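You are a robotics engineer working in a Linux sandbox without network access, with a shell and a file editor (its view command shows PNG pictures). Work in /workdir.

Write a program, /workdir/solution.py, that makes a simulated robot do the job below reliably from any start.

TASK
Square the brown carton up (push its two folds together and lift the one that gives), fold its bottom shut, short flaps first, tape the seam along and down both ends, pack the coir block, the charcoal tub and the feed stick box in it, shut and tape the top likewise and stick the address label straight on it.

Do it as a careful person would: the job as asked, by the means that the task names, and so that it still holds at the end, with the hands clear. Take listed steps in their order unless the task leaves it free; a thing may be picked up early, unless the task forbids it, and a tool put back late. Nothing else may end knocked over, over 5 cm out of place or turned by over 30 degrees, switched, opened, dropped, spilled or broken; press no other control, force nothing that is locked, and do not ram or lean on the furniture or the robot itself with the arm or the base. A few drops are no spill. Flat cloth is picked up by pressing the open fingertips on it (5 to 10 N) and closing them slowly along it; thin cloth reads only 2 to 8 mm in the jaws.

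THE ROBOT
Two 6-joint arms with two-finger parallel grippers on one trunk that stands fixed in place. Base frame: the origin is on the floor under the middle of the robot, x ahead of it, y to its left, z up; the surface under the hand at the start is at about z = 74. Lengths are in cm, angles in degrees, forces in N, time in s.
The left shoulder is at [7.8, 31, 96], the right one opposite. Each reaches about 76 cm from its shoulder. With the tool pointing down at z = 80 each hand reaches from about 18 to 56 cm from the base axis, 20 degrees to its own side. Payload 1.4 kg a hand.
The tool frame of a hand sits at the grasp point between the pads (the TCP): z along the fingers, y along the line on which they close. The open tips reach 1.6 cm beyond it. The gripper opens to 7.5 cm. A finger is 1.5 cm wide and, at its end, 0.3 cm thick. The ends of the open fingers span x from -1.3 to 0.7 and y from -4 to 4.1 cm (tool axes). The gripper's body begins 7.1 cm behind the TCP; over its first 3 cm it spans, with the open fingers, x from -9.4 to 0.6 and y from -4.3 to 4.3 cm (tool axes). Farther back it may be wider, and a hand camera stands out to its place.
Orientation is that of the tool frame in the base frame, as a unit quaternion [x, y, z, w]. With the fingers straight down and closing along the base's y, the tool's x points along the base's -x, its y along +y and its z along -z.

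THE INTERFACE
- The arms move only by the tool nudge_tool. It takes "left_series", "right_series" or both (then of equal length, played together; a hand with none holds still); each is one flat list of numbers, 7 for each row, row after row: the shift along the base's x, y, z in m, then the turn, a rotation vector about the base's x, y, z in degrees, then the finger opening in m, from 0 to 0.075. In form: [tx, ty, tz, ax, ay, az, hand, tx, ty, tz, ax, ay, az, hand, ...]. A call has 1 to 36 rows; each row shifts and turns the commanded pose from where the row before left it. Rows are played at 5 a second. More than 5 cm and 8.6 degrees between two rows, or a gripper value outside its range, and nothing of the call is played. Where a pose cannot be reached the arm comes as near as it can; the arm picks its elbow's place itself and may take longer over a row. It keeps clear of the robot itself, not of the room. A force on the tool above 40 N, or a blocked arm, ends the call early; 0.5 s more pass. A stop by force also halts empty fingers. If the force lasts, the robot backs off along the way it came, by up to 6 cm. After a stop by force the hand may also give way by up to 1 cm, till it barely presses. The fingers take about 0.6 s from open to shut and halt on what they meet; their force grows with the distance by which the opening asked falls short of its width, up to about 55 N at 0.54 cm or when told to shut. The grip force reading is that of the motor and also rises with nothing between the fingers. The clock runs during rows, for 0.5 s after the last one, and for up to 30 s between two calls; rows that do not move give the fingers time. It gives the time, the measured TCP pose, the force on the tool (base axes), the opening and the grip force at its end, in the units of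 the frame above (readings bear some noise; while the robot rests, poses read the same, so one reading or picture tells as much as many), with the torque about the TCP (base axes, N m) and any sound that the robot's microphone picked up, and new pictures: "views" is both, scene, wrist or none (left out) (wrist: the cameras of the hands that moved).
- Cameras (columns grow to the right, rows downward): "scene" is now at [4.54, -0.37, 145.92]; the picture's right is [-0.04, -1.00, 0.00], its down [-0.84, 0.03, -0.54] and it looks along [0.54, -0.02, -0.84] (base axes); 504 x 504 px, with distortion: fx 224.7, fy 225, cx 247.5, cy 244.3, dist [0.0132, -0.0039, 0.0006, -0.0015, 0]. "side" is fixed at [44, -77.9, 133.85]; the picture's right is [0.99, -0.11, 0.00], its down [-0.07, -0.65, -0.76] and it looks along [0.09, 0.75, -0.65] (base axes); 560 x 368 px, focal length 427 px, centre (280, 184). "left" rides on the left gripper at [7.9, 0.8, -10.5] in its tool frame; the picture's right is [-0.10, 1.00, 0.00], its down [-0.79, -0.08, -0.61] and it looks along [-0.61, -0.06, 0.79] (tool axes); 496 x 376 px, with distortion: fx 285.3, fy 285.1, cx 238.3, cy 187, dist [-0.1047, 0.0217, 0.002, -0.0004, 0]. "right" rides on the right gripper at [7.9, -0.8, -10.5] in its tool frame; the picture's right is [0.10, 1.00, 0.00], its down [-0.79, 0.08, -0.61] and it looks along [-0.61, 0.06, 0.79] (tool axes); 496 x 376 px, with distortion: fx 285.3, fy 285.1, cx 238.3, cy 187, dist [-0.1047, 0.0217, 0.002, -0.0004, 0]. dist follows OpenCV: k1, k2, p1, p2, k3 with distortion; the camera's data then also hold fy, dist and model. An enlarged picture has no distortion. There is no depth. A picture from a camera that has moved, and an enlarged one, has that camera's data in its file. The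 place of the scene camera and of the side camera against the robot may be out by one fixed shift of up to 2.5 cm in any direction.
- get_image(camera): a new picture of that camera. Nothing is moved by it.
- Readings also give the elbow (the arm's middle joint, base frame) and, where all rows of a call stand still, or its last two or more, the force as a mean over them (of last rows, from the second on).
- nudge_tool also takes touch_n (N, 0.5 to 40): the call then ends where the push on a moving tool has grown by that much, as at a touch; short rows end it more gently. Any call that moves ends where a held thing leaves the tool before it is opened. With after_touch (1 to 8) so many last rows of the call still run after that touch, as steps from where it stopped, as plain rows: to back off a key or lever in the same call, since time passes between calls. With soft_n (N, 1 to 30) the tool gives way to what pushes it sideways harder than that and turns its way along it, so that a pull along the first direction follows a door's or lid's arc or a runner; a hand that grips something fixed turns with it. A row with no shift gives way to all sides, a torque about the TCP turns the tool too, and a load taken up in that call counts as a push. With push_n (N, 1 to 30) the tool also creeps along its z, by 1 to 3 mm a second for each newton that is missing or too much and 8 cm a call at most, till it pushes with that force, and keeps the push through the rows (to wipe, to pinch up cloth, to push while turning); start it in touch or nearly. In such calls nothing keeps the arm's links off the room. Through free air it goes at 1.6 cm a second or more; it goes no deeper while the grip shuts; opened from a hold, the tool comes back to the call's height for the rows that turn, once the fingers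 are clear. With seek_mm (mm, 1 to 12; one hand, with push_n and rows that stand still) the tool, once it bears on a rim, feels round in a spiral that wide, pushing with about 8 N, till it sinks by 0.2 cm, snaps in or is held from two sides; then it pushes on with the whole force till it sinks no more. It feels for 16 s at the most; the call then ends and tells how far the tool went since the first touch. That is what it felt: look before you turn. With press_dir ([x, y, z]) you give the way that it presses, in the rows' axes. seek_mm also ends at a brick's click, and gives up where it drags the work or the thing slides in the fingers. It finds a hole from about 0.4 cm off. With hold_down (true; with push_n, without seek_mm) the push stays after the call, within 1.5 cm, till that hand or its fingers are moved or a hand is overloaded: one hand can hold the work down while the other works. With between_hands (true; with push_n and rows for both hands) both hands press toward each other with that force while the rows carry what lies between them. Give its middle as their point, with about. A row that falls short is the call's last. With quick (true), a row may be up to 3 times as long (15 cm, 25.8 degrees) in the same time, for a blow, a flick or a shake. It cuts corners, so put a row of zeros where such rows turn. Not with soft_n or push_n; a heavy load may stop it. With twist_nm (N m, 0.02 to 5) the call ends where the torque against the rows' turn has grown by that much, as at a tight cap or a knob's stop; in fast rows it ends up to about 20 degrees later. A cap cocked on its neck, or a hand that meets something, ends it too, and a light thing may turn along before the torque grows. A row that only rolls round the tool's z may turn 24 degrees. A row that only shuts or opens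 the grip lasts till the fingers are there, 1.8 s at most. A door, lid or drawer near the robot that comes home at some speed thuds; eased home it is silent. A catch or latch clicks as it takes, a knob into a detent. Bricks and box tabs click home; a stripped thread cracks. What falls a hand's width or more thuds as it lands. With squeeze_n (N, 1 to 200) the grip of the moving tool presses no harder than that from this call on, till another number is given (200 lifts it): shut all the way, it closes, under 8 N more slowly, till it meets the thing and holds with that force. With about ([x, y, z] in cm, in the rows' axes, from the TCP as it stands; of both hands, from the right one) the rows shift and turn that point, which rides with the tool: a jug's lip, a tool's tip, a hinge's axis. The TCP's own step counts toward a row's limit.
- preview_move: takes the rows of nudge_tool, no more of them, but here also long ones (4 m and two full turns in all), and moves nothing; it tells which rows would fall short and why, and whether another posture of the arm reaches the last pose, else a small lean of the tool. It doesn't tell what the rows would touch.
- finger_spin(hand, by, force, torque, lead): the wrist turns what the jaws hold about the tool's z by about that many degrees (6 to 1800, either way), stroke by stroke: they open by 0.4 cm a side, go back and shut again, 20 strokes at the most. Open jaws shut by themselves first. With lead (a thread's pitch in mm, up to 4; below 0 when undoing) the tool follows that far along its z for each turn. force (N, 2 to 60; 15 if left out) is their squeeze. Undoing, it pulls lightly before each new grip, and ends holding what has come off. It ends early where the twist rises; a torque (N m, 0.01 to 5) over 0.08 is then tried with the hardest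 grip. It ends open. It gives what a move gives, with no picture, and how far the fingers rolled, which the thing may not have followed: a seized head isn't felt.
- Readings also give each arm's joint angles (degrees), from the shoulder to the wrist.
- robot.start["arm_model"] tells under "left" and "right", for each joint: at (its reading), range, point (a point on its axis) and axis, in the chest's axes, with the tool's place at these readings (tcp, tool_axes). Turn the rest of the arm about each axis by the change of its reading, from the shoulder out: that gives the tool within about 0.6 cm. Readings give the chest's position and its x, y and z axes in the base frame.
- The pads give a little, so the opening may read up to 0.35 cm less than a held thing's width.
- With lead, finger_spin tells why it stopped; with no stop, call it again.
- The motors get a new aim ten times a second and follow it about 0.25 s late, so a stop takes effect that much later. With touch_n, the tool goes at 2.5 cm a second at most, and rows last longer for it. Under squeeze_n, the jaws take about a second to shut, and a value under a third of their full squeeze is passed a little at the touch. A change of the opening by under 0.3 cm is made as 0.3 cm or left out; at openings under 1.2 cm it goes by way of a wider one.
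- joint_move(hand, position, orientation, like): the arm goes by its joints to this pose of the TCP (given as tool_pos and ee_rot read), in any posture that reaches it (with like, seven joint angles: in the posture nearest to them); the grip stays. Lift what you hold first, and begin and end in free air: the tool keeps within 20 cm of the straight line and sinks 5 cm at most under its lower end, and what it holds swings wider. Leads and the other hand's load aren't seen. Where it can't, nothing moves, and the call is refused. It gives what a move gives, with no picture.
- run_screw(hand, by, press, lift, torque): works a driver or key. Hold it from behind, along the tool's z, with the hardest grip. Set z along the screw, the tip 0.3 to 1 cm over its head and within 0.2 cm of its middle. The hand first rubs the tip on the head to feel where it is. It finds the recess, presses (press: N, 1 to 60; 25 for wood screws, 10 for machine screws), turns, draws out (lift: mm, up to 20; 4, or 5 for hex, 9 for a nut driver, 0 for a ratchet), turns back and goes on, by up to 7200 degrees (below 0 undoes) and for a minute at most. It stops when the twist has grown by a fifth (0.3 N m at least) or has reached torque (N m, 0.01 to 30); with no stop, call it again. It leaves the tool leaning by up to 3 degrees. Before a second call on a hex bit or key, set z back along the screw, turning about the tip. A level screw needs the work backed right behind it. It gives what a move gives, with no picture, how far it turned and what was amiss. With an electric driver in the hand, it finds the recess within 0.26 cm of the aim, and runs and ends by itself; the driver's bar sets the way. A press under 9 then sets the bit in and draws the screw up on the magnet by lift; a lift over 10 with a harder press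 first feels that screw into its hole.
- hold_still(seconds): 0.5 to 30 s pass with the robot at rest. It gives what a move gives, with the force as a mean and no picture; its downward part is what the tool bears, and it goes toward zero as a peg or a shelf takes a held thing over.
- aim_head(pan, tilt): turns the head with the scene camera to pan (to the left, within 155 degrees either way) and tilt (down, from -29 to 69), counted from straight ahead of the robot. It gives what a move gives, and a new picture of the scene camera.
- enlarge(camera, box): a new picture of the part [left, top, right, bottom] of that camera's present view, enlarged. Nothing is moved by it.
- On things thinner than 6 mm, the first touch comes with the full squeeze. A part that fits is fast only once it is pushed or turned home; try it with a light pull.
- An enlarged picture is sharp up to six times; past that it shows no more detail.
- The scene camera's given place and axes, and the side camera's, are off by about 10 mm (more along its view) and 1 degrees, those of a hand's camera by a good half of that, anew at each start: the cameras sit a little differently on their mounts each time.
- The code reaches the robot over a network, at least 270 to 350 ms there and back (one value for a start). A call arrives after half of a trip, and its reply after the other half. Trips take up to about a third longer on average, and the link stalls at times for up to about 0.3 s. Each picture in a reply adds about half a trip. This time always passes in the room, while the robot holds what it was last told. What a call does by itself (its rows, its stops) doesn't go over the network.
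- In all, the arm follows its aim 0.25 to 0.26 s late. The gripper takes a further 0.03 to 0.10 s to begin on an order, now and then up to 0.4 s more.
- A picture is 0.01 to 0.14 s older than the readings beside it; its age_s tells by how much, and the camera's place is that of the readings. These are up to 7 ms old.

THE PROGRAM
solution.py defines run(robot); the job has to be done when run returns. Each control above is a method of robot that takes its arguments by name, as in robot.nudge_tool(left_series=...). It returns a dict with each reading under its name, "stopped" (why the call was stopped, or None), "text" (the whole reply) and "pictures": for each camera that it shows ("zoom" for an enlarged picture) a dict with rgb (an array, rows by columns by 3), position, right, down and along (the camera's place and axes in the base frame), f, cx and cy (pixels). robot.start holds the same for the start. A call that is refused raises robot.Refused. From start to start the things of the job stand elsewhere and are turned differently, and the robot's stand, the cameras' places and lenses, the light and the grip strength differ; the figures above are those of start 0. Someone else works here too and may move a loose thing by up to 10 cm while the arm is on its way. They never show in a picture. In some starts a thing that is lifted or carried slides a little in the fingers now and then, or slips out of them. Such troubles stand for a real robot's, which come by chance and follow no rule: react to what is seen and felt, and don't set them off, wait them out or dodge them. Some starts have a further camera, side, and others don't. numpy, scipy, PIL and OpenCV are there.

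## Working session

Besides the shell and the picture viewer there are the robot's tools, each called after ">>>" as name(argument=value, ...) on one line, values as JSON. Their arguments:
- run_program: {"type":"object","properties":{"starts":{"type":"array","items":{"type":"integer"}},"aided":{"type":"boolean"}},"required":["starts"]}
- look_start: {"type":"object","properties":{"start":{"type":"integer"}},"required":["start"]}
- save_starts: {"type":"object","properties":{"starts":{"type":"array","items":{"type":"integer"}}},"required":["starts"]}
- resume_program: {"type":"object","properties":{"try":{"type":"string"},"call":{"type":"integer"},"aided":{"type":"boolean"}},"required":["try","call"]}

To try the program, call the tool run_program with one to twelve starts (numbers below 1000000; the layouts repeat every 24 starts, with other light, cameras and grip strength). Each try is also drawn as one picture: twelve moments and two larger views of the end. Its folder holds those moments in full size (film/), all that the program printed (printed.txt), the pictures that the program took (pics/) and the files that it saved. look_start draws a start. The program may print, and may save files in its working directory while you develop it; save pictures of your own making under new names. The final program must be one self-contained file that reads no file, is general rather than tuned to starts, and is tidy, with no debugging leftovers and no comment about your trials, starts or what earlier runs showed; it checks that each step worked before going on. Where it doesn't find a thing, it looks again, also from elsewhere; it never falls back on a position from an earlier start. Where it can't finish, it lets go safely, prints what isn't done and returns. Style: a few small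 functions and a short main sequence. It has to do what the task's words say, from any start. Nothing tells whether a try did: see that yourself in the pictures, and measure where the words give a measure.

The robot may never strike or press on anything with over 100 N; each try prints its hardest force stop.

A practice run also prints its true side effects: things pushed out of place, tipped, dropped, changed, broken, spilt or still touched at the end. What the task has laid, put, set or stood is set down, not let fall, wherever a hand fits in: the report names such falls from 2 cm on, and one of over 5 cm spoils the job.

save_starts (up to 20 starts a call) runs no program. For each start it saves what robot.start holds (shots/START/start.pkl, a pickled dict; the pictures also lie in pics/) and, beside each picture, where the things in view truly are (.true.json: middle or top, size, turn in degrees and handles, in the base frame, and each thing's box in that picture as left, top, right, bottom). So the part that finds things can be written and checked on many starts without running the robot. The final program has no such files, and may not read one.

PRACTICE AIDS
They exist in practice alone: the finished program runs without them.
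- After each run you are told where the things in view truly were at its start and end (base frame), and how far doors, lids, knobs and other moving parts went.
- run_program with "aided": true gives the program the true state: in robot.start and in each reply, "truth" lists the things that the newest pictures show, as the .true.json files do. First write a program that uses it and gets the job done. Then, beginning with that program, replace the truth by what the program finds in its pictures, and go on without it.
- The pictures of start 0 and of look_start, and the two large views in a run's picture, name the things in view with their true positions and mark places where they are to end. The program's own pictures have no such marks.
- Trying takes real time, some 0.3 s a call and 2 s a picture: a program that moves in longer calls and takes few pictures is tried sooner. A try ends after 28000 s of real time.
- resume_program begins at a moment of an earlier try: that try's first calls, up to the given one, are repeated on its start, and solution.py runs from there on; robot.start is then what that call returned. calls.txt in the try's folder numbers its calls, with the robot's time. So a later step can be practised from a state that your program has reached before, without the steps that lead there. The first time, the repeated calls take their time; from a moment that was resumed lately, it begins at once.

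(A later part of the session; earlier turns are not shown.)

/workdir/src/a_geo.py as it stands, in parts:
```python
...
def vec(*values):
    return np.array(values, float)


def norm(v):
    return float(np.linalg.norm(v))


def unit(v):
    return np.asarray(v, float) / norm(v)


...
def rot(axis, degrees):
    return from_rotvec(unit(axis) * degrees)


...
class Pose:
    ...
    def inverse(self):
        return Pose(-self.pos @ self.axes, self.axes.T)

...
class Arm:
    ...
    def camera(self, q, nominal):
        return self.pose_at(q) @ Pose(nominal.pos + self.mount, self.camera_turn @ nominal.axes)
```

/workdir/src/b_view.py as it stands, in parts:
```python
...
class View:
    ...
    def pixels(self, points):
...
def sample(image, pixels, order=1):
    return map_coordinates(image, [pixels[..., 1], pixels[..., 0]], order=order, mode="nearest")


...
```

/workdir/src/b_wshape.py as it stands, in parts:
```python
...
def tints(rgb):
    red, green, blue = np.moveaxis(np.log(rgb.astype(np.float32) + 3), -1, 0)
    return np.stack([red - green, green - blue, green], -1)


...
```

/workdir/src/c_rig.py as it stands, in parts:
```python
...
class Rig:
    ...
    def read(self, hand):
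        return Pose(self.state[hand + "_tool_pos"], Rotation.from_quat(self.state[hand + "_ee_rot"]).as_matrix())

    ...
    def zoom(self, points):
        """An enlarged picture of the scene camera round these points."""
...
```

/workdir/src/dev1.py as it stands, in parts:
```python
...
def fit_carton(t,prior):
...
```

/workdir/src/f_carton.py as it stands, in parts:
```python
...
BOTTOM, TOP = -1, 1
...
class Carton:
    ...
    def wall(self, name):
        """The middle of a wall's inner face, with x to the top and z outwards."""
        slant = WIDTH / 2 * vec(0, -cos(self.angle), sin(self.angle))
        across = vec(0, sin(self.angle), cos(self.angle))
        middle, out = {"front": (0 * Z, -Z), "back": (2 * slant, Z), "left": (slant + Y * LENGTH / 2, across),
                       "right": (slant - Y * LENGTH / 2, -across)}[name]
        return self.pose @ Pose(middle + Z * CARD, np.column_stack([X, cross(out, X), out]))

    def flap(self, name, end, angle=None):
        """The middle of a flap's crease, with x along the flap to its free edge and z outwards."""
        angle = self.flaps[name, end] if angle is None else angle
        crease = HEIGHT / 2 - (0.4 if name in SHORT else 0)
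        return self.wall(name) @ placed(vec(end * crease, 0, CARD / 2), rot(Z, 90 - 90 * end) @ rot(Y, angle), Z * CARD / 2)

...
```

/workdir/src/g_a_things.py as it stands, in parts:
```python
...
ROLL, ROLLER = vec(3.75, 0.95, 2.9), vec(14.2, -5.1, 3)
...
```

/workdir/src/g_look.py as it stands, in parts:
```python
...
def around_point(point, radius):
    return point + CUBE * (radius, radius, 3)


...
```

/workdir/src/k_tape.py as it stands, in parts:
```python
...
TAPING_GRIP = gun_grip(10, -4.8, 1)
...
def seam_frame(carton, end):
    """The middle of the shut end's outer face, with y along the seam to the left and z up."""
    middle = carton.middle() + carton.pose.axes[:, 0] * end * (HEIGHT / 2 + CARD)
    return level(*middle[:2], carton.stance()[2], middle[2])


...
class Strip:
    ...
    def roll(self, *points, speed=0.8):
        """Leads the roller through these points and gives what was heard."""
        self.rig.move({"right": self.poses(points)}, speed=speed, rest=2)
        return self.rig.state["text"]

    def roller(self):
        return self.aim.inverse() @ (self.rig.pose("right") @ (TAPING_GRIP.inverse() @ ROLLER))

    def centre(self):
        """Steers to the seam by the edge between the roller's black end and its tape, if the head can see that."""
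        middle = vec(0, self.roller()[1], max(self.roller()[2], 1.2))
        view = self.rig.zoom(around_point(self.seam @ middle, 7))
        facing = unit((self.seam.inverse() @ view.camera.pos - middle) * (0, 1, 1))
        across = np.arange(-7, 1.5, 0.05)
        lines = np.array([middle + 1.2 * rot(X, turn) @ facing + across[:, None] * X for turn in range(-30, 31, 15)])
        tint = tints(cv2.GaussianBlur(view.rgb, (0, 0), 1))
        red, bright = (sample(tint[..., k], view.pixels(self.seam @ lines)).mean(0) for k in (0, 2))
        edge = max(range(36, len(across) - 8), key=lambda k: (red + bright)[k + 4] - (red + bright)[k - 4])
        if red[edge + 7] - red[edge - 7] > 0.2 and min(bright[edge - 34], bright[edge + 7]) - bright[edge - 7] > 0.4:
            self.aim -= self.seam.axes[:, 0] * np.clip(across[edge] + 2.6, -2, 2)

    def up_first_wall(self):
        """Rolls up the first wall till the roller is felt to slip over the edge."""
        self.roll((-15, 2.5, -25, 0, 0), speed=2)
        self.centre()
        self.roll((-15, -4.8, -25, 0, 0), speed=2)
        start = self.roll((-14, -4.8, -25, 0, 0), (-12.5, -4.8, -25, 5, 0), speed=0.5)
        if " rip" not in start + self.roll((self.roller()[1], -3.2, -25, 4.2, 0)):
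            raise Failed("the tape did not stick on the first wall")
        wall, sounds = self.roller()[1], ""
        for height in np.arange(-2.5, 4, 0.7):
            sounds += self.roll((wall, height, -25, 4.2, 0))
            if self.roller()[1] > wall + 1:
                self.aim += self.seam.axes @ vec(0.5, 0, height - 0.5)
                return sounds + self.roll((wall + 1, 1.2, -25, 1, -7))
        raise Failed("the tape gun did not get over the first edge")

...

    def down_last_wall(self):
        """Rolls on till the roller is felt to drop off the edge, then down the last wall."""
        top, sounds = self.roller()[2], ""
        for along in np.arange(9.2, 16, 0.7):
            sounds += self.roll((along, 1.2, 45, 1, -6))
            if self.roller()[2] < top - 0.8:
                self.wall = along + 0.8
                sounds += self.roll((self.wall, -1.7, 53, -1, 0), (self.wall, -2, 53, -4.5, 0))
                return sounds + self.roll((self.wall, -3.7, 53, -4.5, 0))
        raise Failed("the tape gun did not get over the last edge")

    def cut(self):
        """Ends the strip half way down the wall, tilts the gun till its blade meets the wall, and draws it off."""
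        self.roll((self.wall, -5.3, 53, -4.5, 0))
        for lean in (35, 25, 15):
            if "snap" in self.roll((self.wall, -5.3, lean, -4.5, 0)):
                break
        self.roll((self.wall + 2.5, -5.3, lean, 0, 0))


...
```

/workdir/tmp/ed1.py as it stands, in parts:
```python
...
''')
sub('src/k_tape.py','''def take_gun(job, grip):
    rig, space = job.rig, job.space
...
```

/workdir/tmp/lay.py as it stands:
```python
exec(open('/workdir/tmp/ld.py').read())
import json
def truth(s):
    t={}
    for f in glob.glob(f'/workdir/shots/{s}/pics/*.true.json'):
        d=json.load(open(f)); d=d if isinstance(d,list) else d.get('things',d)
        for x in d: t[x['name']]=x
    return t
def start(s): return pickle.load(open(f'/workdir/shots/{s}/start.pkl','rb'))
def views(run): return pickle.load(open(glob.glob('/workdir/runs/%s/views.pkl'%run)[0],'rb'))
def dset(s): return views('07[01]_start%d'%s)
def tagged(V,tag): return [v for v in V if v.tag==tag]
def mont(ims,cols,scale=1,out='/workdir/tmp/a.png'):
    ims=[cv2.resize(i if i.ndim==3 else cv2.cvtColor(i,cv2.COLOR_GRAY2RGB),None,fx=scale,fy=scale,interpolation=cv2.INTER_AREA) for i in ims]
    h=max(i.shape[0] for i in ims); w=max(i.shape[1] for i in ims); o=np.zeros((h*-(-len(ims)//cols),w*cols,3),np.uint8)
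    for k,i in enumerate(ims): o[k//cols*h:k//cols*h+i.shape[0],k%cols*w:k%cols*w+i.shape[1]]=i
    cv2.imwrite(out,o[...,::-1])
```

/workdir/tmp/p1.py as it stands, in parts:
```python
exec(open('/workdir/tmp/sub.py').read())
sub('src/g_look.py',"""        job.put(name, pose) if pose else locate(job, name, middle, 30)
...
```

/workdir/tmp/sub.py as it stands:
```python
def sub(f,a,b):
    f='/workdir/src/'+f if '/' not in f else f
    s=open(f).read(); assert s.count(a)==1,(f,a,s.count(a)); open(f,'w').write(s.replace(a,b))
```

```bash
cd /workdir; ./m 0-16; cat tmp/ld.py; cat > tmp/t7.py <<'EOF'
exec(open('/workdir/tmp/lay.py').read())
import sys
def seam_line(view,seam,along):
    across=np.arange(-3.6,3.6,0.05)
    lines=np.array([vec(0,a,0)+across[:,None]*X for a in np.clip(along+np.arange(1.5,6.1,0.5),-10.5,10.5)])
    tint=tints(cv2.GaussianBlur(view.rgb,(0,0),1))
    T=np.stack([sample(tint[...,k],view.pixels(seam@lines)) for k in range(3)],-1)
    b=T[...,2]; red=T[...,0]
    k=10
    dip=np.minimum(b[:,:-2*k],b[:,2*k:])-b[:,k:-k]
    even=abs(b[:,:-2*k]-b[:,2*k:])
    lit=np.minimum(b[:,:-2*k],b[:,2*k:])-view.grey[2]
    sc=np.median((dip-0.5*even)*(lit>-0.7),0)
    j=sc.argmax()
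    return across[k+j],sc[j],np.median(lit[:,j]),np.median(red[:,j])-view.grey[0]
ims=[]
for run in sorted(glob.glob('/workdir/runs/08[34]_start*')):
    try: V=pickle.load(open(run+'/views.pkl','rb'))
    except: continue
    o=run[-11:]
    for v in V:
        if 'centre' not in v.tag: continue
        end=BOTTOM if v.tag.startswith('6') else TOP
        seam=seam_frame(v.prior,end); r=seam.inverse()@(v.hands['right']@(TAPING_GRIP.inverse()@ROLLER))
        x,s,l,rd=seam_line(v,seam,r[1])
        c=fit_carton(v.truth,v.prior); tr=(seam.inverse()@(c.flap('front',end)@vec(7.65,0,0)+c.flap('back',end)@vec(7.65,0,0))/2) if 0 else None
        t=seam.inverse()@((c.flap('front',end)@vec(7.6,0,0)+c.flap('back',end)@vec(7.6,0,0))/2) if c.err<1 else [np.nan]
        if r[1]<-13: o+='\n    %s'%v.tag[:2]
        o+=' | %.0f: %+.1f/%+.1f s%.2f'%(r[1],x,t[0],s)
    print(o)
EOF
python tmp/t7.py 2>&1 | cut -c1-220
```

```text
import glob,sys,types,pickle
__name__='sol'
exec(''.join(open(f).read() for f in sorted(glob.glob('/workdir/src/[a-y]_*.py'))+['/workdir/src/dev1.py']))
m=types.ModuleType('sol'); m.__dict__.update(globals()); sys.modules['sol']=m
def ck(run,name): return pickle.load(open(glob.glob('/workdir/runs/%s*/ck_%s.pkl'%(run,name))[0],'rb'))[2]
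/083_start0
084_start10
    6  | -15: -0.1/-0.1 s0.55 | -10: -0.1/-0.1 s1.00 | -7: -0.0/-0.1 s1.13 | -3: -1.4/-0.1 s0.00 | 1: -0.1/-0.3 s1.18 | 5: -3.1/-0.3 s0.00
    13 | -15: +0.8/-0.0 s0.02 | -10: -0.1/-0.0 s1.26 | -7: -0.0/-0.0 s1.32 | -3: -1.7/-0.0 s0.00
    13 | -15: +2.7/-0.1 s0.03 | -11: -0.3/-0.1 s0.00 | -7: -0.0/-0.1 s-0.00 | -2: -1.7/-0.1 s0.00
    13 | -15: +2.7/-0.1 s0.04 | -11: +0.8/-0.1 s0.00 | -7: -1.0/-0.1 s0.00 | -2: -1.8/-0.1 s0.00
    13 | -15: +2.9/-0.0 s0.04 | -10: -0.5/-0.0 s0.00 | -7: -0.3/-0.0 s0.00 | -3: -2.2/-0.0 s0.00
    13 | -15: -1.8/-0.0 s0.01 | -10: -0.5/-0.0 s0.00 | -7: -0.4/-0.0 s0.00 | -2: -2.5/-0.0 s0.00
084_start11
    6  | -15: -0.1/+0.1 s0.48 | -11: -0.0/+0.1 s1.39 | -7: -0.1/+0.1 s1.28 | -3: -2.6/+0.1 s0.00 | 1: -0.2/-0.1 s1.42 | 5: -3.1/-0.2 s0.00
    13 | -15: +2.9/+0.1 s0.02 | -10: -0.1/+0.1 s1.35 | -7: -0.1/+0.1 s1.36 | -3: -3.1/+0.1 s0.00 | 1: -0.0/+0.1 s1.49 | 5: -3.1/+0.1 s0.00
084_start12
    6  | -15: -0.0/-0.0 s0.87 | -11: -0.0/-0.0 s1.54 | -7: -0.0/-0.0 s1.51 | -3: -3.1/-0.0 s0.00 | 1: -0.1/-0.0 s1.58 | 4: -3.1/-0.0 s0.00
    13 | -15: -0.1/-0.0 s0.04 | -11: -0.1/+0.0 s1.42 | -7: -0.1/+0.0 s1.71 | -3: -2.5/+0.0 s0.00 | 0: -0.1/+0.0 s1.83 | 4: -3.1/+0.0 s0.00
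084_start13
    6  | -15: -0.1/+0.3 s0.48 | -10: -0.1/+0.3 s1.22 | -7: -0.1/+0.3 s1.26 | -3: -2.6/+0.3 s0.00 | 1: -0.0/+0.3 s1.35 | 5: -3.1/+0.3 s0.00
    13 | -15: +0.1/+0.4 s0.10 | -10: -0.0/+0.4 s1.20 | -7: -0.0/+0.4 s0.75 | -3: -3.1/+0.4 s0.00 | 1: -0.0/+0.4 s1.27 | 4: -3.1/+0.4 s0.00
084_start14
    6  | -15: -0.2/-0.0 s0.54 | -10: -0.2/+0.0 s1.12 | -7: -0.2/+0.0 s1.13 | -3: -3.1/+0.0 s0.00 | 1: -0.4/-0.3 s1.42 | 5: -3.0/-0.4 s0.00
    6  | -15: -2.8/+0.0 s0.11 | -10: +0.8/+0.0 s-0.00 | -7: +0.6/+0.0 s-0.00 | -2: -2.9/+0.0 s0.00 | 1: +1.9/+0.2 s0.00 | 5: -3.1/+0.1 s0.00
    13 | -15: -3.0/+0.0 s0.04 | -10: -0.1/+0.0 s1.12 | -7: -0.1/+0.0 s1.00 | -3: -3.1/+0.0 s0.00 | 1: -0.0/+0.0 s1.26 | 5: -3.1/+0.0 s0.00
    13 | -15: -1.6/+0.0 s0.01 | -10: -0.6/+0.0 s-0.00 | -7: +1.3/+0.0 s-0.00 | -3: -3.1/+0.0 s0.11 | 1: +1.8/+0.1 s0.00 | 5: -3.1/+0.0 s0.00
084_start15
    6  | -15: -0.1/+0.0 s1.01 | -11: -0.0/+0.1 s1.28 | -7: +0.0/+0.1 s1.15 | -3: -2.9/+0.1 s0.00 | 1: -0.2/-0.1 s1.25 | 4: -3.1/-0.2 s0.00
    13 | -15: -0.0/-0.0 s0.06 | -11: -0.1/-0.0 s1.29 | -7: -0.1/-0.0 s1.39 | -3: -3.1/-0.0 s0.00 | 1: -0.1/-0.0 s1.49 | 4: -3.1/-0.0 s0.00
    13 | -15: +0.8/+0.1 s0.01 | -11: -0.7/+0.1 s0.00 | -6: -1.8/+0.1 s0.00 | -2: -2.8/+0.1 s0.26 | 1: +1.4/+0.1 s0.00 | 4: -3.1/+0.1 s0.00
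    13 | -15: +2.9/+0.1 s0.01 | -10: +0.4/+0.1 s0.00 | -7: +0.2/+0.1 s0.00 | -2: -3.0/+0.1 s0.27 | 1: +0.9/+0.1 s0.00 | 4: -3.1/+0.1 s0.00
084_start16
084_start17
    6  | -15: -0.2/+0.6 s0.38 | -11: -0.1/+0.6 s1.07 | -7: -0.1/+0.6 s0.55 | -3: -2.8/+0.6 s0.09 | 1: -0.4/+0.3 s1.14 | 5: -0.4/+0.2 s0.48
    6  | -15: -1.4/+0.6 s0.01 | -11: -0.5/+0.7 s0.00 | -7: -0.2/+0.7 s-0.00 | -3: -2.5/+0.7 s0.24 | 1: -1.1/+0.6 s-0.00 | 4: -0.2/+0.5 s0.52
    6  | -15: -1.3/+0.7 s0.01 | -10: +0.5/+0.7 s-0.00 | -7: -1.0/+0.7 s-0.00 | -3: -2.6/+0.7 s0.24 | 1: +1.1/+0.7 s0.00 | 4: -0.0/+0.6 s0.51
    6  | -15: -0.9/+0.6 s0.01 | -10: -1.0/+0.6 s-0.00 | -7: -1.3/+0.6 s0.00 | -3: -2.5/+0.6 s0.25 | 0: +1.4/+0.7 s-0.00 | 4: -3.1/+0.6 s0.00
    13 | -15: +1.4/+0.5 s0.02 | -10: -0.1/+0.5 s0.99 | -7: -0.1/+0.5 s1.22 | -3: -2.3/+0.5 s0.00 | 0: -0.1/+0.5 s1.31 | 4: -3.1/+0.5 s0.00
084_start18
    6  | -15: -0.0/+0.3 s0.98 | -11: +0.0/+0.4 s1.29 | -7: +0.0/+0.4 s1.18 | -3: -2.7/+0.4 s0.00 | 1: -0.1/+0.1 s1.36 | 5: -3.1/+0.1 s0.00
    13 | -15: +2.9/+0.2 s0.03 | -10: -0.1/+0.2 s1.07 | -7: -0.1/+0.2 s1.14 | -3: -3.1/+0.2 s0.00 | 1: +0.0/+0.2 s1.20 | 4: -3.1/+0.2 s0.00
/084_start6
    6  | -15: -0.1/+0.6 s0.97 | -9: +0.1/+0.7 s1.25 | -7: +0.1/+0.7 s1.35 | -3: -1.8/+0.8 s0.00 | 1: +0.4/+1.0 s1.42 | 5: -3.1/+1.8 s0.00
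    6  | -15: -1.9/+0.6 s0.00 | -9: -0.3/+0.6 s0.01 | -6: -0.1/+0.6 s0.00 | -2: -1.6/+0.6 s0.00 | 1: +1.3/+1.9 s1.41 | 5: -3.1/+2.4 s0.00
    6  | -15: +1.3/+0.6 s0.01 | -9: +0.4/+0.6 s-0.00 | -7: -3.1/+0.6 s-0.00 | -3: -1.6/+0.6 s0.00 | 1: +1.6/+2.2 s1.43 | 4: -3.1/+2.4 s0.00
/084_start8
    6  | -15: -0.0/+0.2 s0.75 | -11: -0.0/+0.2 s1.18 | -7: -0.0/+0.2 s1.16 | -3: -3.1/+0.2 s0.00 | 0: -0.0/+0.2 s1.21 | 4: -3.1/+0.2 s0.00
/084_start9
    6  | -15: -0.2/+0.3 s1.30 | -10: -0.1/+0.3 s1.47 | -7: -0.0/+0.3 s1.52 | -3: -2.8/+0.3 s0.00 | 1: -0.2/-0.0 s1.68 | 4: -3.1/-0.1 s0.00
    13 | -15: +0.1/+0.3 s0.09 | -11: +0.1/+0.3 s1.26 | -7: +0.1/+0.3 s1.35 | -3: -3.1/+0.3 s0.00 | 1: +0.1/+0.3 s1.48 | 4: -3.1/+0.3 s0.00
```

```bash
cd /workdir; cat > tmp/t8.py <<'EOF'
exec(open('/workdir/tmp/lay.py').read())
V=[v for v in views('084_start6') if 'centre' in v.tag][3:6]+[v for v in views('084_start11') if 'centre' in v.tag][9:12]
mont([v.rgb for v in V],3,0.85)
EOF
python tmp/t8.py
```

```text
(no output)
```

View /workdir/tmp/a.png

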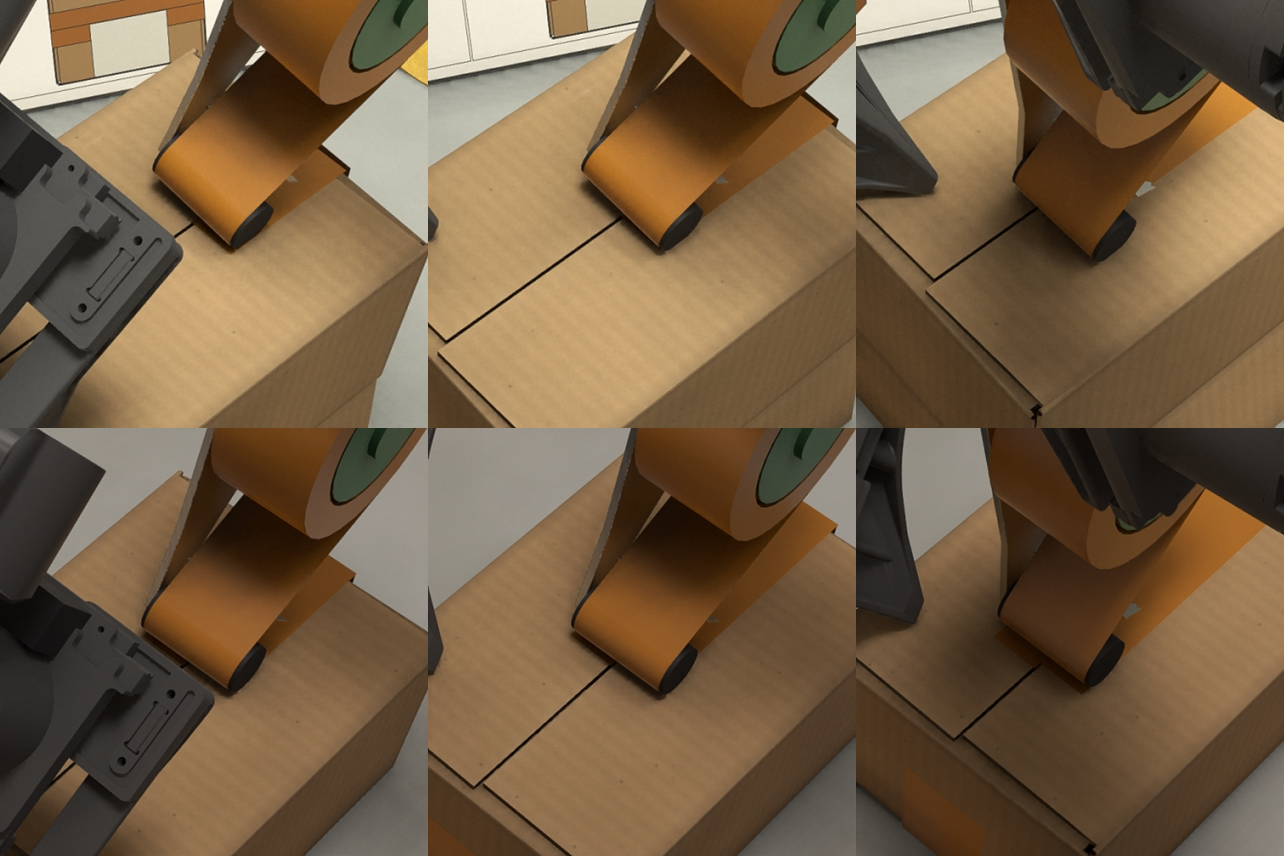

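```bash
cd /workdir; python - <<'EOF'
s=open('tmp/t7.py').read()
a=s.index('    b=T[...,2]'); b=s.index('ims=[]')
s=s[:a]+'''    b=T[...,2]; red=T[...,0]-view.grey[0]
    k=8
    dip=np.minimum(b[:,:-2*k],b[:,2*k:])-b[:,k:-k]
    card=np.minimum(red[:,:-2*k],red[:,2*k:])>RED
    sc=np.median(dip*card,0)
    j=sc.argmax()
    return across[k+j],sc[j],0,np.median(red[:,j])
RED=0.2
'''+s[b:]
s=s.replace("s%.2f'%(r[1],x,t[0],s)","s%.2f r%.1f'%(r[1],x,t[0],s,rd)")
open('tmp/t7.py','w').write(s)
EOF
python tmp/t7.py 2>&1 | cut -c1-220; sed -n '/^def tints/,/^$/p' src/b_wshape.py src/b_view.py
```

```text
/083_start0
084_start10
    6  | -15: -3.2/-0.1 s0.00 r0.1 | -10: +1.7/-0.1 s0.00 r0.2 | -7: -0.1/-0.1 s0.37 r0.2 | -3: -3.2/-0.1 s0.00 r0.2 | 1: +3.1/-0.3 s0.00 r0.2 | 5: -0.1/-0.3 s1.06 r0.2
    13 | -15: +2.1/-0.0 s0.04 r0.2 | -10: -3.2/-0.0 s0.00 r0.2 | -7: +0.0/-0.0 s0.22 r0.2 | -3: -3.1/-0.0 s0.00 r0.2
    13 | -15: +2.7/-0.1 s0.03 r0.3 | -11: -2.0/-0.1 s0.00 r0.3 | -7: -2.0/-0.1 s0.01 r0.3 | -2: -2.9/-0.1 s0.00 r0.2
    13 | -15: -1.3/-0.1 s0.01 r0.4 | -11: +0.8/-0.1 s0.01 r0.4 | -7: -1.7/-0.1 s0.00 r0.4 | -2: -1.9/-0.1 s0.00 r0.4
    13 | -15: +0.4/-0.0 s0.02 r0.4 | -10: -0.5/-0.0 s0.00 r0.4 | -7: -2.0/-0.0 s0.00 r0.3 | -3: -2.3/-0.0 s0.00 r0.2
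    13 | -15: -1.8/-0.0 s0.01 r0.4 | -10: -1.6/-0.0 s0.00 r0.4 | -7: -2.2/-0.0 s0.00 r0.2 | -2: -2.4/-0.0 s0.00 r0.2
084_start11
    6  | -15: -3.2/+0.1 s0.00 r0.1 | -11: -0.0/+0.1 s0.08 r0.2 | -7: -0.1/+0.1 s1.31 r0.2 | -3: -2.5/+0.1 s0.00 r0.2 | 1: -0.2/-0.1 s1.39 r0.2 | 5: -0.3/-0.2 s1.44 r0.2
    13 | -15: -0.1/+0.1 s0.04 r0.2 | -10: -0.1/+0.1 s1.32 r0.2 | -7: -0.1/+0.1 s1.37 r0.2 | -3: -3.1/+0.1 s0.00 r0.2 | 1: -0.0/+0.1 s1.50 r0.2 | 5: -0.0/+0.1 s1.31 r0.2
084_start12
    6  | -15: -0.0/-0.0 s0.96 r0.2 | -11: -0.0/-0.0 s0.22 r0.2 | -7: -0.0/-0.0 s1.53 r0.2 | -3: -3.0/-0.0 s0.00 r0.2 | 1: -0.1/-0.0 s1.54 r0.2 | 4: -0.1/-0.0 s1.52 r0.2
    13 | -15: -0.0/-0.0 s0.09 r0.2 | -11: -0.1/+0.0 s0.88 r0.2 | -7: -0.1/+0.0 s1.69 r0.2 | -3: -2.5/+0.0 s0.00 r0.2 | 0: -0.1/+0.0 s1.85 r0.2 | 4: -0.1/+0.0 s1.59 r0.2
084_start13
    6  | -15: -0.1/+0.3 s0.56 r0.2 | -10: -0.1/+0.3 s1.18 r0.2 | -7: -0.1/+0.3 s1.30 r0.2 | -3: -2.9/+0.3 s0.00 r0.2 | 1: -0.0/+0.3 s1.37 r0.2 | 5: -0.0/+0.3 s1.24 r0.2
    13 | -15: -0.0/+0.4 s0.08 r0.2 | -10: -0.0/+0.4 s1.21 r0.2 | -7: -0.0/+0.4 s0.62 r0.2 | -3: -3.2/+0.4 s0.00 r0.2 | 1: -0.1/+0.4 s1.27 r0.2 | 4: -0.1/+0.4 s1.36 r0.2
084_start14
    6  | -15: -3.2/-0.0 s0.00 r0.1 | -10: -3.2/+0.0 s0.00 r0.2 | -7: -3.2/+0.0 s0.00 r0.2 | -3: -3.2/+0.0 s0.00 r0.2 | 1: -3.2/-0.3 s0.00 r0.2 | 5: -0.5/-0.4 s1.28 r0.2
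    6  | -15: -2.0/+0.0 s0.01 r0.4 | -10: -1.6/+0.0 s0.00 r0.4 | -7: -0.9/+0.0 s0.00 r0.4 | -2: -3.2/+0.0 s0.00 r0.2 | 1: -1.9/+0.2 s0.00 r0.3 | 5: +2.5/+0.1 s0.02 r0.3
    13 | -15: -3.2/+0.0 s0.00 r0.2 | -10: -3.2/+0.0 s0.00 r0.2 | -7: -3.2/+0.0 s0.00 r0.2 | -3: -3.2/+0.0 s0.00 r0.2 | 1: -3.2/+0.0 s0.00 r0.2 | 5: -0.1/+0.0 s1.16 r0.2
    13 | -15: -1.5/+0.0 s0.01 r0.4 | -10: -2.1/+0.0 s0.00 r0.3 | -7: +1.2/+0.0 s0.00 r0.4 | -3: -3.2/+0.0 s0.00 r0.2 | 1: +1.9/+0.1 s0.01 r0.4 | 5: +1.2/+0.0 s0.00 r0.4
084_start15
    6  | -15: -3.2/+0.0 s0.00 r0.2 | -11: -3.2/+0.1 s0.00 r0.2 | -7: -3.2/+0.1 s0.00 r0.2 | -3: -3.2/+0.1 s0.00 r0.2 | 1: -3.2/-0.1 s0.00 r0.2 | 4: -0.2/-0.2 s1.30 r0.2
    13 | -15: -3.2/-0.0 s0.00 r0.2 | -11: -3.2/-0.0 s0.00 r0.2 | -7: -3.2/-0.0 s0.00 r0.2 | -3: -3.2/-0.0 s0.00 r0.2 | 1: -3.2/-0.0 s0.00 r0.2 | 4: -0.1/-0.0 s1.41 r0.2
    13 | -15: +0.7/+0.1 s0.01 r0.4 | -11: -0.5/+0.1 s0.00 r0.4 | -6: -1.9/+0.1 s0.01 r0.4 | -2: -3.2/+0.1 s0.00 r0.2 | 1: +0.0/+0.1 s0.00 r0.4 | 4: -1.8/+0.1 s0.00 r0.3
    13 | -15: +1.5/+0.1 s0.01 r0.4 | -10: -2.1/+0.1 s0.01 r0.2 | -7: -0.8/+0.1 s0.00 r0.4 | -2: -3.2/+0.1 s0.00 r0.2 | 1: -0.1/+0.1 s0.01 r0.4 | 4: +0.3/+0.1 s0.00 r0.4
084_start16
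084_start17
    6  | -15: -2.3/+0.6 s0.01 r0.2 | -11: -3.2/+0.6 s0.00 r0.2 | -7: -3.2/+0.6 s0.00 r0.2 | -3: -3.2/+0.6 s0.00 r0.2 | 1: -3.2/+0.3 s0.00 r0.2 | 5: -0.4/+0.2 s1.15 r0.2
    6  | -15: -1.4/+0.6 s0.01 r0.4 | -11: -2.1/+0.7 s0.01 r0.4 | -7: -0.4/+0.7 s0.00 r0.4 | -3: -3.2/+0.7 s0.00 r0.2 | 1: +2.1/+0.6 s0.00 r0.4 | 4: -0.2/+0.5 s0.57 r0.2
    6  | -15: -1.1/+0.7 s0.02 r0.4 | -10: +0.6/+0.7 s0.00 r0.4 | -7: -3.2/+0.7 s0.00 r0.2 | -3: -3.2/+0.7 s0.00 r0.2 | 1: -0.0/+0.7 s0.00 r0.4 | 4: -0.0/+0.6 s0.58 r0.2
    6  | -15: -1.0/+0.6 s0.02 r0.4 | -10: -0.7/+0.6 s0.00 r0.4 | -7: -0.4/+0.6 s0.00 r0.4 | -3: -3.2/+0.6 s0.00 r0.2 | 0: +2.0/+0.7 s0.01 r0.4 | 4: -2.0/+0.6 s0.02 r0.3
    13 | -15: +2.7/+0.5 s0.02 r0.2 | -10: -3.2/+0.5 s0.00 r0.2 | -7: -3.2/+0.5 s0.00 r0.2 | -3: -3.2/+0.5 s0.00 r0.2 | 0: -3.2/+0.5 s0.00 r0.2 | 4: -0.1/+0.5 s1.16 r0.2
084_start18
    6  | -15: -0.0/+0.3 s1.02 r0.2 | -11: +0.0/+0.4 s1.23 r0.2 | -7: +0.0/+0.4 s1.22 r0.2 | -3: -2.7/+0.4 s0.00 r0.2 | 1: -0.1/+0.1 s1.38 r0.2 | 5: -0.1/+0.1 s1.27 r0.2
    13 | -15: -0.1/+0.2 s0.08 r0.2 | -10: -0.1/+0.2 s1.08 r0.2 | -7: -0.1/+0.2 s1.15 r0.2 | -3: -3.2/+0.2 s0.00 r0.2 | 1: +0.0/+0.2 s1.22 r0.2 | 4: +0.0/+0.2 s1.16 r0.2
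/084_start6
    6  | -15: -3.2/+0.6 s0.00 r0.2 | -9: -3.2/+0.7 s0.00 r0.2 | -7: -3.2/+0.7 s0.00 r0.2 | -3: -3.2/+0.8 s0.00 r0.2 | 1: -3.2/+1.0 s0.00 r0.2 | 5: +1.2/+1.8 s1.38 r0.2
    6  | -15: +2.0/+0.6 s0.01 r0.4 | -9: +2.1/+0.6 s0.00 r0.4 | -6: -1.4/+0.6 s0.00 r0.4 | -2: -3.2/+0.6 s0.00 r0.2 | 1: -3.2/+1.9 s0.00 r0.2 | 5: +1.7/+2.4 s1.38 r0.2
    6  | -15: +1.3/+0.6 s0.01 r0.4 | -9: -2.0/+0.6 s0.01 r0.3 | -7: -1.2/+0.6 s0.00 r0.4 | -3: -3.2/+0.6 s0.00 r0.2 | 1: -3.2/+2.2 s0.00 r0.2 | 4: +1.7/+2.4 s1.50 r0.2
/084_start8
    6  | -15: -3.2/+0.2 s0.00 r0.2 | -11: -3.2/+0.2 s0.00 r0.2 | -7: -3.2/+0.2 s0.00 r0.2 | -3: -3.2/+0.2 s0.00 r0.2 | 0: -3.2/+0.2 s0.00 r0.2 | 4: -0.0/+0.2 s1.24 r0.2
/084_start9
    6  | -15: -0.2/+0.3 s1.35 r0.2 | -10: -0.2/+0.3 s0.42 r0.2 | -7: -0.0/+0.3 s1.49 r0.2 | -3: -3.2/+0.3 s0.00 r0.2 | 1: -0.2/-0.0 s1.51 r0.2 | 4: -0.2/-0.1 s1.30 r0.2
    13 | -15: +0.1/+0.3 s0.11 r0.2 | -11: +0.1/+0.3 s1.13 r0.2 | -7: +0.1/+0.3 s1.35 r0.2 | -3: -3.2/+0.3 s0.00 r0.2 | 1: +0.1/+0.3 s1.50 r0.2 | 4: +0.1/+0.3 s1.56 r0.2
def tints(rgb):
    red, green, blue = np.moveaxis(np.log(rgb.astype(np.float32) + 3), -1, 0)
    return np.stack([red - green, green - blue, green], -1)
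```

```bash
cd /workdir; cat > tmp/p3.py <<'EOF'
exec(open('/workdir/tmp/sub.py').read())
s=open('src/k_tape.py').read()
a=s.index('    def centre(self):'); b=s.index('    def up_first_wall')
s=s[:a]+'''    def centre(self):
        """Steers by what the head sees: the seam's dark line, and the edge between the roller's black end and its tape."""
        middle, across = vec(0, self.roller()[1], max(self.roller()[2], 1.2)), np.arange(-7, 4, 0.05)
        view = self.rig.zoom(around_point(self.seam @ middle, 7))
        tint = tints(cv2.GaussianBlur(view.rgb, (0, 0), 1)) - view.grey
        cuts = lambda points: [sample(tint[..., k], view.pixels(self.seam @ (np.array(points)[:, None] + across[:, None] * X)))
                               for k in (0, 2)]
        facing = unit((self.seam.inverse() @ view.camera.pos - middle) * (0, 1, 1))
        red, bright = np.mean(cuts([middle + 1.2 * rot(X, turn) @ facing for turn in range(-30, 31, 15)]), axis=1)
        edge = max(range(36, 162), key=lambda k: (red + bright)[k + 4] - (red + bright)[k - 4])
        if red[edge + 7] - red[edge - 7] > 0.2 and min(bright[edge - 34], bright[edge + 7]) - bright[edge - 7] > 0.4:
            self.aim -= self.seam.axes[:, 0] * np.clip(across[edge] + 2.6, -2, 2)
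        red, bright = cuts([Y * along for along in np.clip(middle[1] + np.arange(1.5, 6.1, 0.5), -10.5, 10.5)])
        beside = lambda values: np.minimum(np.roll(values, 8, 1), np.roll(values, -8, 1))
        dip = np.median((beside(bright) - bright) * (beside(red) > 0.1), axis=0) * (abs(across) < 3)
        if dip.max() > 0.7:
            self.aim, self.seam = (frame + frame.axes[:, 0] * across[dip.argmax()] for frame in (self.aim, self.seam))

'''+s[b:]
a=s.index('    def down_last_wall'); b=s.index('    def cut(')
s=s[:a]+'''    def down_last_wall(self):
        """Rolls on till the roller is felt to spring off the edge, then down the last wall."""
        self.centre()
        top = min(1.2, self.roller()[2] + 0.2)
        lead = lambda along: self.roller() @ vec(0, 1, -1) - along
        sounds, before = self.roll((8.5, top, 45, 1, -6)), lead(8.5)
        for along in np.arange(9.2, 12.8, 0.7):
            sounds += self.roll((along, top, 45, 1, -6))
            if lead(along) > before + 1.3:
                break
        self.wall = along + 0.8
        sounds += self.roll((self.wall, -1.7, 53, -1, 0), (self.wall, -2, 53, -4.5, 0))
        return sounds + self.roll((self.wall, -3.7, 53, -4.5, 0))

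'''+s[b:]
open('src/k_tape.py','w').write(s)
EOF
python tmp/p3.py; cat tmp/edge.py; python tmp/edge.py 084_start11 084_start14 084_start17 2>&1 | cut -c1-250 | head -40
```

```text
import re,sys,numpy as np
for d in sys.argv[1:]:
    L=open('/workdir/runs/%s/trace.txt'%d).read().split('\n'); C=None; out=''; c0=None
    for l in L:
        m=re.search(r'C\[ *([-\d.]+) +([-\d.]+) +([-\d.]+) +([-\d.]+) *\]',l)
        if m and l.startswith('         C['): C=np.array(m.groups(),float)
        m=re.match(r' +roll \[(.*?)\] -> \[(.*?)\] F\[(.*?)\] (\S+)',l)
        if m:
            p,r,F=(np.array(m[k].split(),float) for k in(1,2,3))
            if p[0]==-15 and p[1]==2.5: c0=C; out+='\n%s %s:'%(d[4:],C.round(0))
            a=np.radians(c0[2]); dx=(C-c0)[:2]@(np.cos(a),np.sin(a)); dy=(C-c0)[:2]@(-np.sin(a),np.cos(a))
            if p[0]>=0 and p[1]==1.2: out+=' %.0f>%.1f,%.1f/%.0f%s%s'%(p[0],r[1],r[2],F[2],m[4].strip('.'),'<%.1f,%.1f>'%(dx,dy) if p[0] in(0,4,8.5) else '')
        if l.startswith('Trouble') and out and out[-1]!='!': out+=' '+l[9:45]+'!'
    print(out.strip())
start11 [ 42. -26.  26.  90.]: 0>0.9,0.4/4r<-0.0,-0.1> 4>4.5,0.3/3rr<-0.4,-0.0> 8>9.4,0.3/1rr<-0.4,-0.0> 9>9.9,0.3/-1 10>10.6,0.3/-2r 11>11.4,0.3/-2 11>13.1,-0.7/-6 the charcoal tub was not under the h!
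start11 [ 43. -26.  31. 270.]: 0>1.0,0.5/5r<0.0,0.0> 4>4.7,0.4/6rr<0.0,0.0> 8>9.2,0.4/1rr<0.0,0.0> 9>9.8,0.4/-0 10>10.5,0.4/-1r 11>11.2,0.4/-1 11>12.9,-0.9/-7
start14 [ 41. -23.  29.  90.]: 0>1.0,0.3/4r<0.0,0.0> 4>4.5,0.2/5r<-0.4,-0.0> 8>9.4,0.0/-2rrr<-0.3,0.1> 9>10.1,0.0/-1 10>10.9,-0.0/-2 11>11.7,-0.0/-2 11>13.1,-0.7/-5 12>13.9,-0.7/-4 13>14.5,-0.7/-4 13>15.3,-0.7/-6 14>15.8,-0.7/-7 15>16.0,-0.7/-7 16>16
start14 [ 41. -24.  29.  90.]: 0>1.2,0.4/2r<-0.0,-0.1> 4>4.7,0.2/6rr<0.0,-0.8> 8>9.4,0.0/1rr<0.0,-0.8> 9>10.2,0.1/-2 10>11.1,-0.0/-3 11>12.6,-0.7/-5 11>13.3,-0.8/-4
start14 [ 44. -22.  31. 270.]: 0>0.8,0.5/4r<0.0,0.0> 4>4.6,0.3/5rr<0.0,0.0> 8>9.3,0.2/-2rr<0.0,0.0> 9>10.0,0.2/-1 10>10.6,0.2/-1 11>11.4,0.2/-2 11>13.0,-0.6/-3 the tape has a gap.!
start14 [ 44. -22.  31. 270.]: 0>0.9,0.5/4r<0.1,-0.1> 4>4.6,0.3/4rr<0.1,-0.2> 8>9.1,0.2/0rr<0.1,-0.2> 9>9.9,0.2/-2 10>10.7,0.2/-1 11>12.3,-0.5/-3 11>13.0,-0.8/-4 the hand met something on its way to!
start17 [ 42. -20.  32.  90.]: 0>0.9,0.2/4r<0.0,0.0> 4>4.6,-0.0/6r<-0.3,0.1> 8>9.6,-0.2/0rr<-0.4,0.0> 9>10.3,-0.2/-3 10>11.1,-0.2/-3 11>12.0,-0.3/-5 11>13.1,-0.7/-5 12>13.8,-0.7/-5 13>14.6,-0.7/-6 13>15.3,-0.6/-4 14>15.6,-0.7/-4 15>15.6,-0.7/-4 16>15
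start17 [ 41. -21.  32.  90.]: 0>0.4,1.4/4r<0.0,0.0> 4>4.2,1.2/5r<-0.2,-0.3> 8>9.2,1.0/0rr<-0.2,-0.3> 9>10.0,1.0/-2 10>10.7,1.0/-2 11>11.4,1.0/-3 11>12.7,0.5/-4 12>13.2,0.4/-5 13>13.5,0.3/-4 13>13.6,0.4/-8 14>13.9,0.4/-7 15>14.0,0.4/-8 16>14.2,0.5/-9
start17 [ 41. -21.  33.  90.]: 0>0.6,1.3/4r<0.0,0.0> 4>4.2,1.2/6r<-0.1,-0.3> 8>9.2,1.0/-0rrr<-0.1,-0.3> 9>9.9,1.0/-2 10>10.5,0.9/-3 11>11.3,1.0/-2 11>12.9,0.4/-5 12>13.5,0.3/-6 13>13.7,0.3/-6 13>13.9,0.3/-6 14>14.2,0.3/-7 15>14.4,0.3/-7 16>14.9,0.5/-
start17 [ 41. -22.  33.  90.]: 0>0.2,1.4/6r<0.0,0.0> 4>4.3,1.2/5rr<-0.0,-0.2> 8>9.2,1.0/1rrr<-0.0,-0.2> 9>9.9,1.0/-1 10>10.6,1.0/-1 11>11.2,1.0/-1r 11>12.8,0.2/-5 12>13.5,-0.0/-5
start17 [ 42. -20.  25. 270.]: 0>0.2,1.3/6r<0.0,0.0> 4>4.2,1.2/6rr<0.0,0.0> 8>9.7,1.0/-0rr<0.0,0.0> 9>10.2,1.0/-1 10>11.1,1.0/-1 11>11.7,1.0/-2r 11>13.1,0.4/-4 12>13.9,0.2/-1 the hand met something on its way to!
```

```bash
cd /workdir; grep -h "strip\|tape seen" runs/084_start*/log.txt | cut -c1-200; grep -m3 heard runs/084_start11/trace.txt | cut -c1-250
```

```text
    strip  . [+0.1] . r r . . . . r . [-0.1] rr [+0.0] rr [+0.1] r [+0.1] rr [+0.4] rr . r . . r r | r S .
    tape seen True
    strip  . [-0.8] . r . r . . . r . . [+0.2] r [-0.2] rr [+0.1] r [+0.0] rr [+0.2] rr . r . . r r | r S .
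    tape seen True
    strip  . [-0.6] . r r . . r . r . . [-0.1] r [-0.0] rr [+0.0] r [-0.1] rr [+0.2] rr . r . . r r | r S .
    tape seen True
    strip  . [+0.4] . r r . r . . . r [-0.3] r [-0.2] rr [+0.2] r [+0.1] rr [+0.2] rr r . . . r r | r S .
    tape seen True
    strip  . [+0.7] . r r . . r r . . [-0.5] r [+0.0] rr [+0.3] r [-0.0] rr [+0.1] rr . r . . r . | rSr S .
    tape seen True
    strip  . [-0.6] . r r . . . . r . . [-0.2] r [-0.2] rr [+0.0] r [-0.1] r [+0.1] rrr . . r . . r r | r S .
    tape seen True
    strip  . [-0.7] . r r . r . . r . . [-0.1] r [-0.3] rr [+0.1] r [-0.1] rr [+0.0] rr . . . . . r r | r S .
    tape seen True
    strip  . [-0.9] . r . r . . . r . . [-0.1] r [-0.2] rr [-0.1] r [-0.1] rr [+0.2] rr . . . . r r | . rS .
    tape seen True
    strip  . [-1.0] . r . r . r . . . r [-0.2] rr [-0.0] rr [+0.1] r [+0.1] rr [-0.0] rr . . . . . . | . S .
    tape seen False
    strip  . [-0.7] . r . r . r . . r . [-0.1] r [-0.1] rr [+0.1] r [-0.1] rr [+0.1] rr . . . . r r | r S .
    tape seen True
    strip  . [-0.5] . r r . . . . r . . [-0.3] r [-0.3] rr [+0.1] r [-0.0] rr [+0.1] rr r . . . r r | r S .
    tape seen True
    strip  . [-0.5] . r r . . r . r . . [-0.2] r [-0.0] rr [+0.2] r [-0.1] rr [+0.3] rr r . . r r | rSr S .
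    strip  . [?] . r Sr . . . . . . . . [-0.1] Srr [-0.4] rr [+0.3] r [-0.1] rr [+0.4] rr . r . . r r | r S .
    strip  . [-0.8] . r . . . . r . . r [-0.3] r [-0.1] rr [+0.2] r [+0.1] rr [+0.3] rr r . . r r | r S .
    tape seen True
    strip  . [-0.1] . r . . . r . r . [+0.3] r [-0.1] rr [+0.0] r [+0.2] rr [-0.3] rrr . . r . . r r | r S .
    tape seen True
    strip  . [+0.2] . r r . r . . r . [-0.3] r [+0.4] rr [-0.1] r [+0.2] rr [-0.2] rr . . r . . r r | r S .
    tape seen True
    strip  . [-0.5] . r r . . . . . r . [-0.1] rr [-0.1] rr [-0.1] r [-0.2] rr [+0.2] rr . . . . r r | r S .
    tape seen True
    strip  . [-0.4] . r r . . r . r . . [-0.1] r [-0.1] rr [+0.0] r [+0.1] r [-0.1] rrr . . . . r r | r S .
    tape seen True
    strip  . [+0.7] . r r . . . r r . [+0.0] r [-0.0] rr [+0.1] r [+0.2] rr [+0.1] rr r . . . r r | r S .
    tape seen False
    strip  . [-0.5] . r r . . . . r . [-0.2] r [+0.1] rr [+0.2] r [+0.0] rr [+0.0] rr . r . . r r | r S .
    tape seen True
    strip  . [-0.0] . r r . . r . r . [-0.2] r [+0.0] rr [+0.0] r [+0.2] r [+0.1] rrr . r . . r r | r S .
    tape seen True
  #212 t808 up_first_wall:1932 _rol. R tip[ 54.5 -46.1 102.8] lag[ 1.1 -1.9 -0.5] F[ 1. -4. -6.] w2.18 [heard: rip]
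  #214 t811 up_first_wall:1937 _rol. R tip[ 54.6 -45.9 104.9] lag[ 1.2 -1.8 -0.7] F[ 1. -3. -6.] w2.18 [heard: rip]
  #218 t817 up_first_wall:1937 _rol. R tip[ 54.3 -45.8 107.8] lag[ 1.  -1.7 -0.7] F[ 2. -3. -5.] w2.18 [heard: rip]
```

```bash
cd /workdir; python - <<'EOF'
import re,glob,numpy as np
for d in sorted(glob.glob('runs/084_start*')):
    out={'L':[], 'R':[]}; L=open(d+'/trace.txt').read().split('\n'); T=[]
    for i,l in enumerate(L):
        m=re.match(r'  #(\d+) t\d+ (\S+) (park|trav)\. ([LR]) tip\[(.*?)\] lag\[(.*?)\] F\[(.*?)\]',l)
        if m:
            lag=np.array(m[6].split(),float); F=np.array(m[7].split(),float); T.append((m[3],m[4],np.linalg.norm(lag),np.linalg.norm(F)))
    p=np.array([t[2] for t in T if t[0]=='park']); q=np.array([t[2] for t in T if t[0]=='trav'])
    print(d,'park',len(p),np.percentile(p,[10,50,90,100]).round(1),'travel',len(q),np.percentile(q,[10,50,90,97,100]).round(1), 'F',np.percentile([t[3] for t in T],[50,90,100]).round(0))
EOF
cat src/d_cal.py | sed -n 1,75p
```

```text
runs/084_start10 park 54 [0.1 0.1 0.3 0.5] travel 106 [0.1 0.2 0.9 1.1 1.2] F [ 3.  7. 10.]
runs/084_start11 park 53 [0.1 0.2 0.3 0.5] travel 92 [0.1 0.2 0.6 0.9 1.1] F [ 3.  6. 11.]
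runs/084_start12 park 58 [0.1 0.2 0.3 0.4] travel 93 [0.1 0.2 0.5 1.1 1.4] F [3. 6. 9.]
runs/084_start13 park 53 [0.1 0.2 0.4 0.5] travel 89 [0.1 0.2 0.6 0.9 1.1] F [ 3.  6. 10.]
runs/084_start14 park 56 [0.1 0.2 0.3 0.4] travel 98 [0.1 0.2 0.9 1.1 2.5] F [ 3.  7. 10.]
runs/084_start15 park 65 [0.1 0.2 0.3 0.5] travel 114 [0.1 0.2 1.  1.3 1.5] F [3. 7. 9.]
runs/084_start16 park 16 [0.  0.1 0.2 0.3] travel 34 [0.  0.1 0.2 0.3 0.8] F [ 3.  6. 10.]
runs/084_start17 park 67 [0.1 0.3 0.7 1. ] travel 126 [0.1 0.3 0.9 1.  1.4] F [ 3.  6. 10.]
runs/084_start18 park 58 [0.1 0.1 0.2 0.4] travel 96 [0.1 0.2 0.8 1.1 1.5] F [ 3.  7. 10.]
runs/084_start6 park 29 [0.1 0.2 1.3 2.5] travel 64 [0.1 0.3 1.5 2.  3.3] F [3. 7. 9.]
runs/084_start8 park 32 [0.1 0.2 0.3 0.4] travel 76 [0.1 0.2 1.1 1.1 1.2] F [ 4.  9. 11.]
runs/084_start9 park 56 [0.1 0.1 0.2 0.4] travel 95 [0.1 0.2 0.5 1.1 1.4] F [3. 6. 9.]
# ---------------------------------------------------------------- calibration on the flat carton

FLAT_MIDDLE = vec(0, -7.5, 1)
FLAT_EDGES = Edges([edge for s in (-1, 1) for edge in (
    ((12.7 * s, -24.5, 1.25), (12.7 * s, -5, 1.25), (s, 0, 0)),
    ((12.7 * s, -3, 0.3), (12.7 * s, 10, 0.3), (s, 0, 0)),
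    ((6 * s, 10.7, 0.5), (11.5 * s, 10.7, 0.5), Y),
    ((6 * s, -25.7, 1.2), (11.5 * s, -25.7, 1.2), -Y),
    ((0.3 * s, 11.1, 0.6), (4 * s, 11.1, 0.6), Y),
    ((0.3 * s, -26.1, 1.1), (4 * s, -26.1, 1.1), -Y))])
ARM_SPREAD = vec(1, 1.5, 1.5, 5, 3, 4, 2, 2, 1.5, 1, 1, 1, 0.5, 0.5, 0.5)
HEAD_SPREAD = vec(1.5, 1.5, 1.5, 1, 1, 1)


def looking_pose(hand, eye, target, fingers_side):
    """The tool pose that puts the hand's camera at eye, with the target just above the fingers."""
    down = tool_axes(target - eye, fingers_side)
    axes = np.column_stack([-down[:, 1], down[:, 0], down[:, 2]]) @ rot(X, -11)
    return Pose(eye, axes) @ hand_camera(hand).inverse()


def looking_poses(space, hand, middle, count):
    """Poses for looking at a point on the table that differ as much as can be in the wrist's joints."""
    arm, boxes, other, options = space.rig.arms[hand], space.boxes(), space.other(hand), []
    for back, aside, height, side in product((-24, -14, -4, 4), range(-22, 23, 11), (26, 33), range(0, 360, 30)):
        pose = looking_pose(hand, middle + vec(back, aside, height), middle, heading(side))
        q, margin = arm.joints(pose)
        if (margin > 8 and q[1] > -15 and q[2] < 135 and abs(q[4]) < 60 and (pose @ hand_camera(hand)).pos[0] > 21
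                and space.room(hand, pose, boxes, OPEN, other) > 1.5 and boxes.gaps(space.balls(hand, pose)).min() > 7):
            options.append((q, pose))
    if not options:
        return []
    weight = vec(1, 0.5, 0.5, 1, 1, 0.5)
    chosen = [min(options, key=lambda o: o[1].axes[2, 2] + abs(o[0][5]) / 300)]
    while len(chosen) < min(count, len(options)):
        chosen.append(max(options, key=lambda o: min(norm((o[0] - c[0]) * weight) for c in chosen)))
    ordered = chosen[:1]
    while len(ordered) < len(chosen):
        left = [c for c in chosen if not any(c is o for o in ordered)]
        ordered.append(min(left, key=lambda c: norm(c[0] - ordered[-1][0])))
    return [pose for _, pose in ordered]


class Survey:
    """Fits the errors of both arms and of the head to pictures of the flat carton."""

    def __init__(self, rig, carton):
        self.rig, self.matches = rig, []
        self.eye = rig.whole.nominal.pos
        self.start = vec(*carton.pos[:2], bearing(carton.axes[:, 0]))
        self.spread = np.concatenate([ARM_SPREAD, ARM_SPREAD, HEAD_SPREAD, (4, 4, 4)])
        self.values = np.zeros(len(self.spread))
        self.apply(self.values)

    def apply(self, values):
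        for arm, errors in zip(self.rig.arms.values(), (values[:15], values[15:30])):
            arm.set_errors(errors)
        self.rig.head = Pose(values[30:33]) @ Pose().turned(from_rotvec(values[33:36]), self.eye)
        self.carton = level(*(self.start + values[36:]))

    def misfit(self, values):
        self.apply(values)
        parts = [values / self.spread]
        for hand, arm in self.rig.arms.items():
            for q in self.anchors(hand):
                parts.append((arm.pose_at(q).pos - tool_pose(hand, q).pos) / 0.7)
        for match in self.matches:
            self.rig.locate(match.view)
            pixels = match.misfit(self.carton) / match.scale
            parts.append(0.25 * np.sign(pixels) * np.sqrt(np.log1p(pixels ** 2)))
        return np.concatenate(parts)

    @staticmethod
    def anchors(hand):
        """Postures with the hand straight down, where the readings place the fingertips well."""
```

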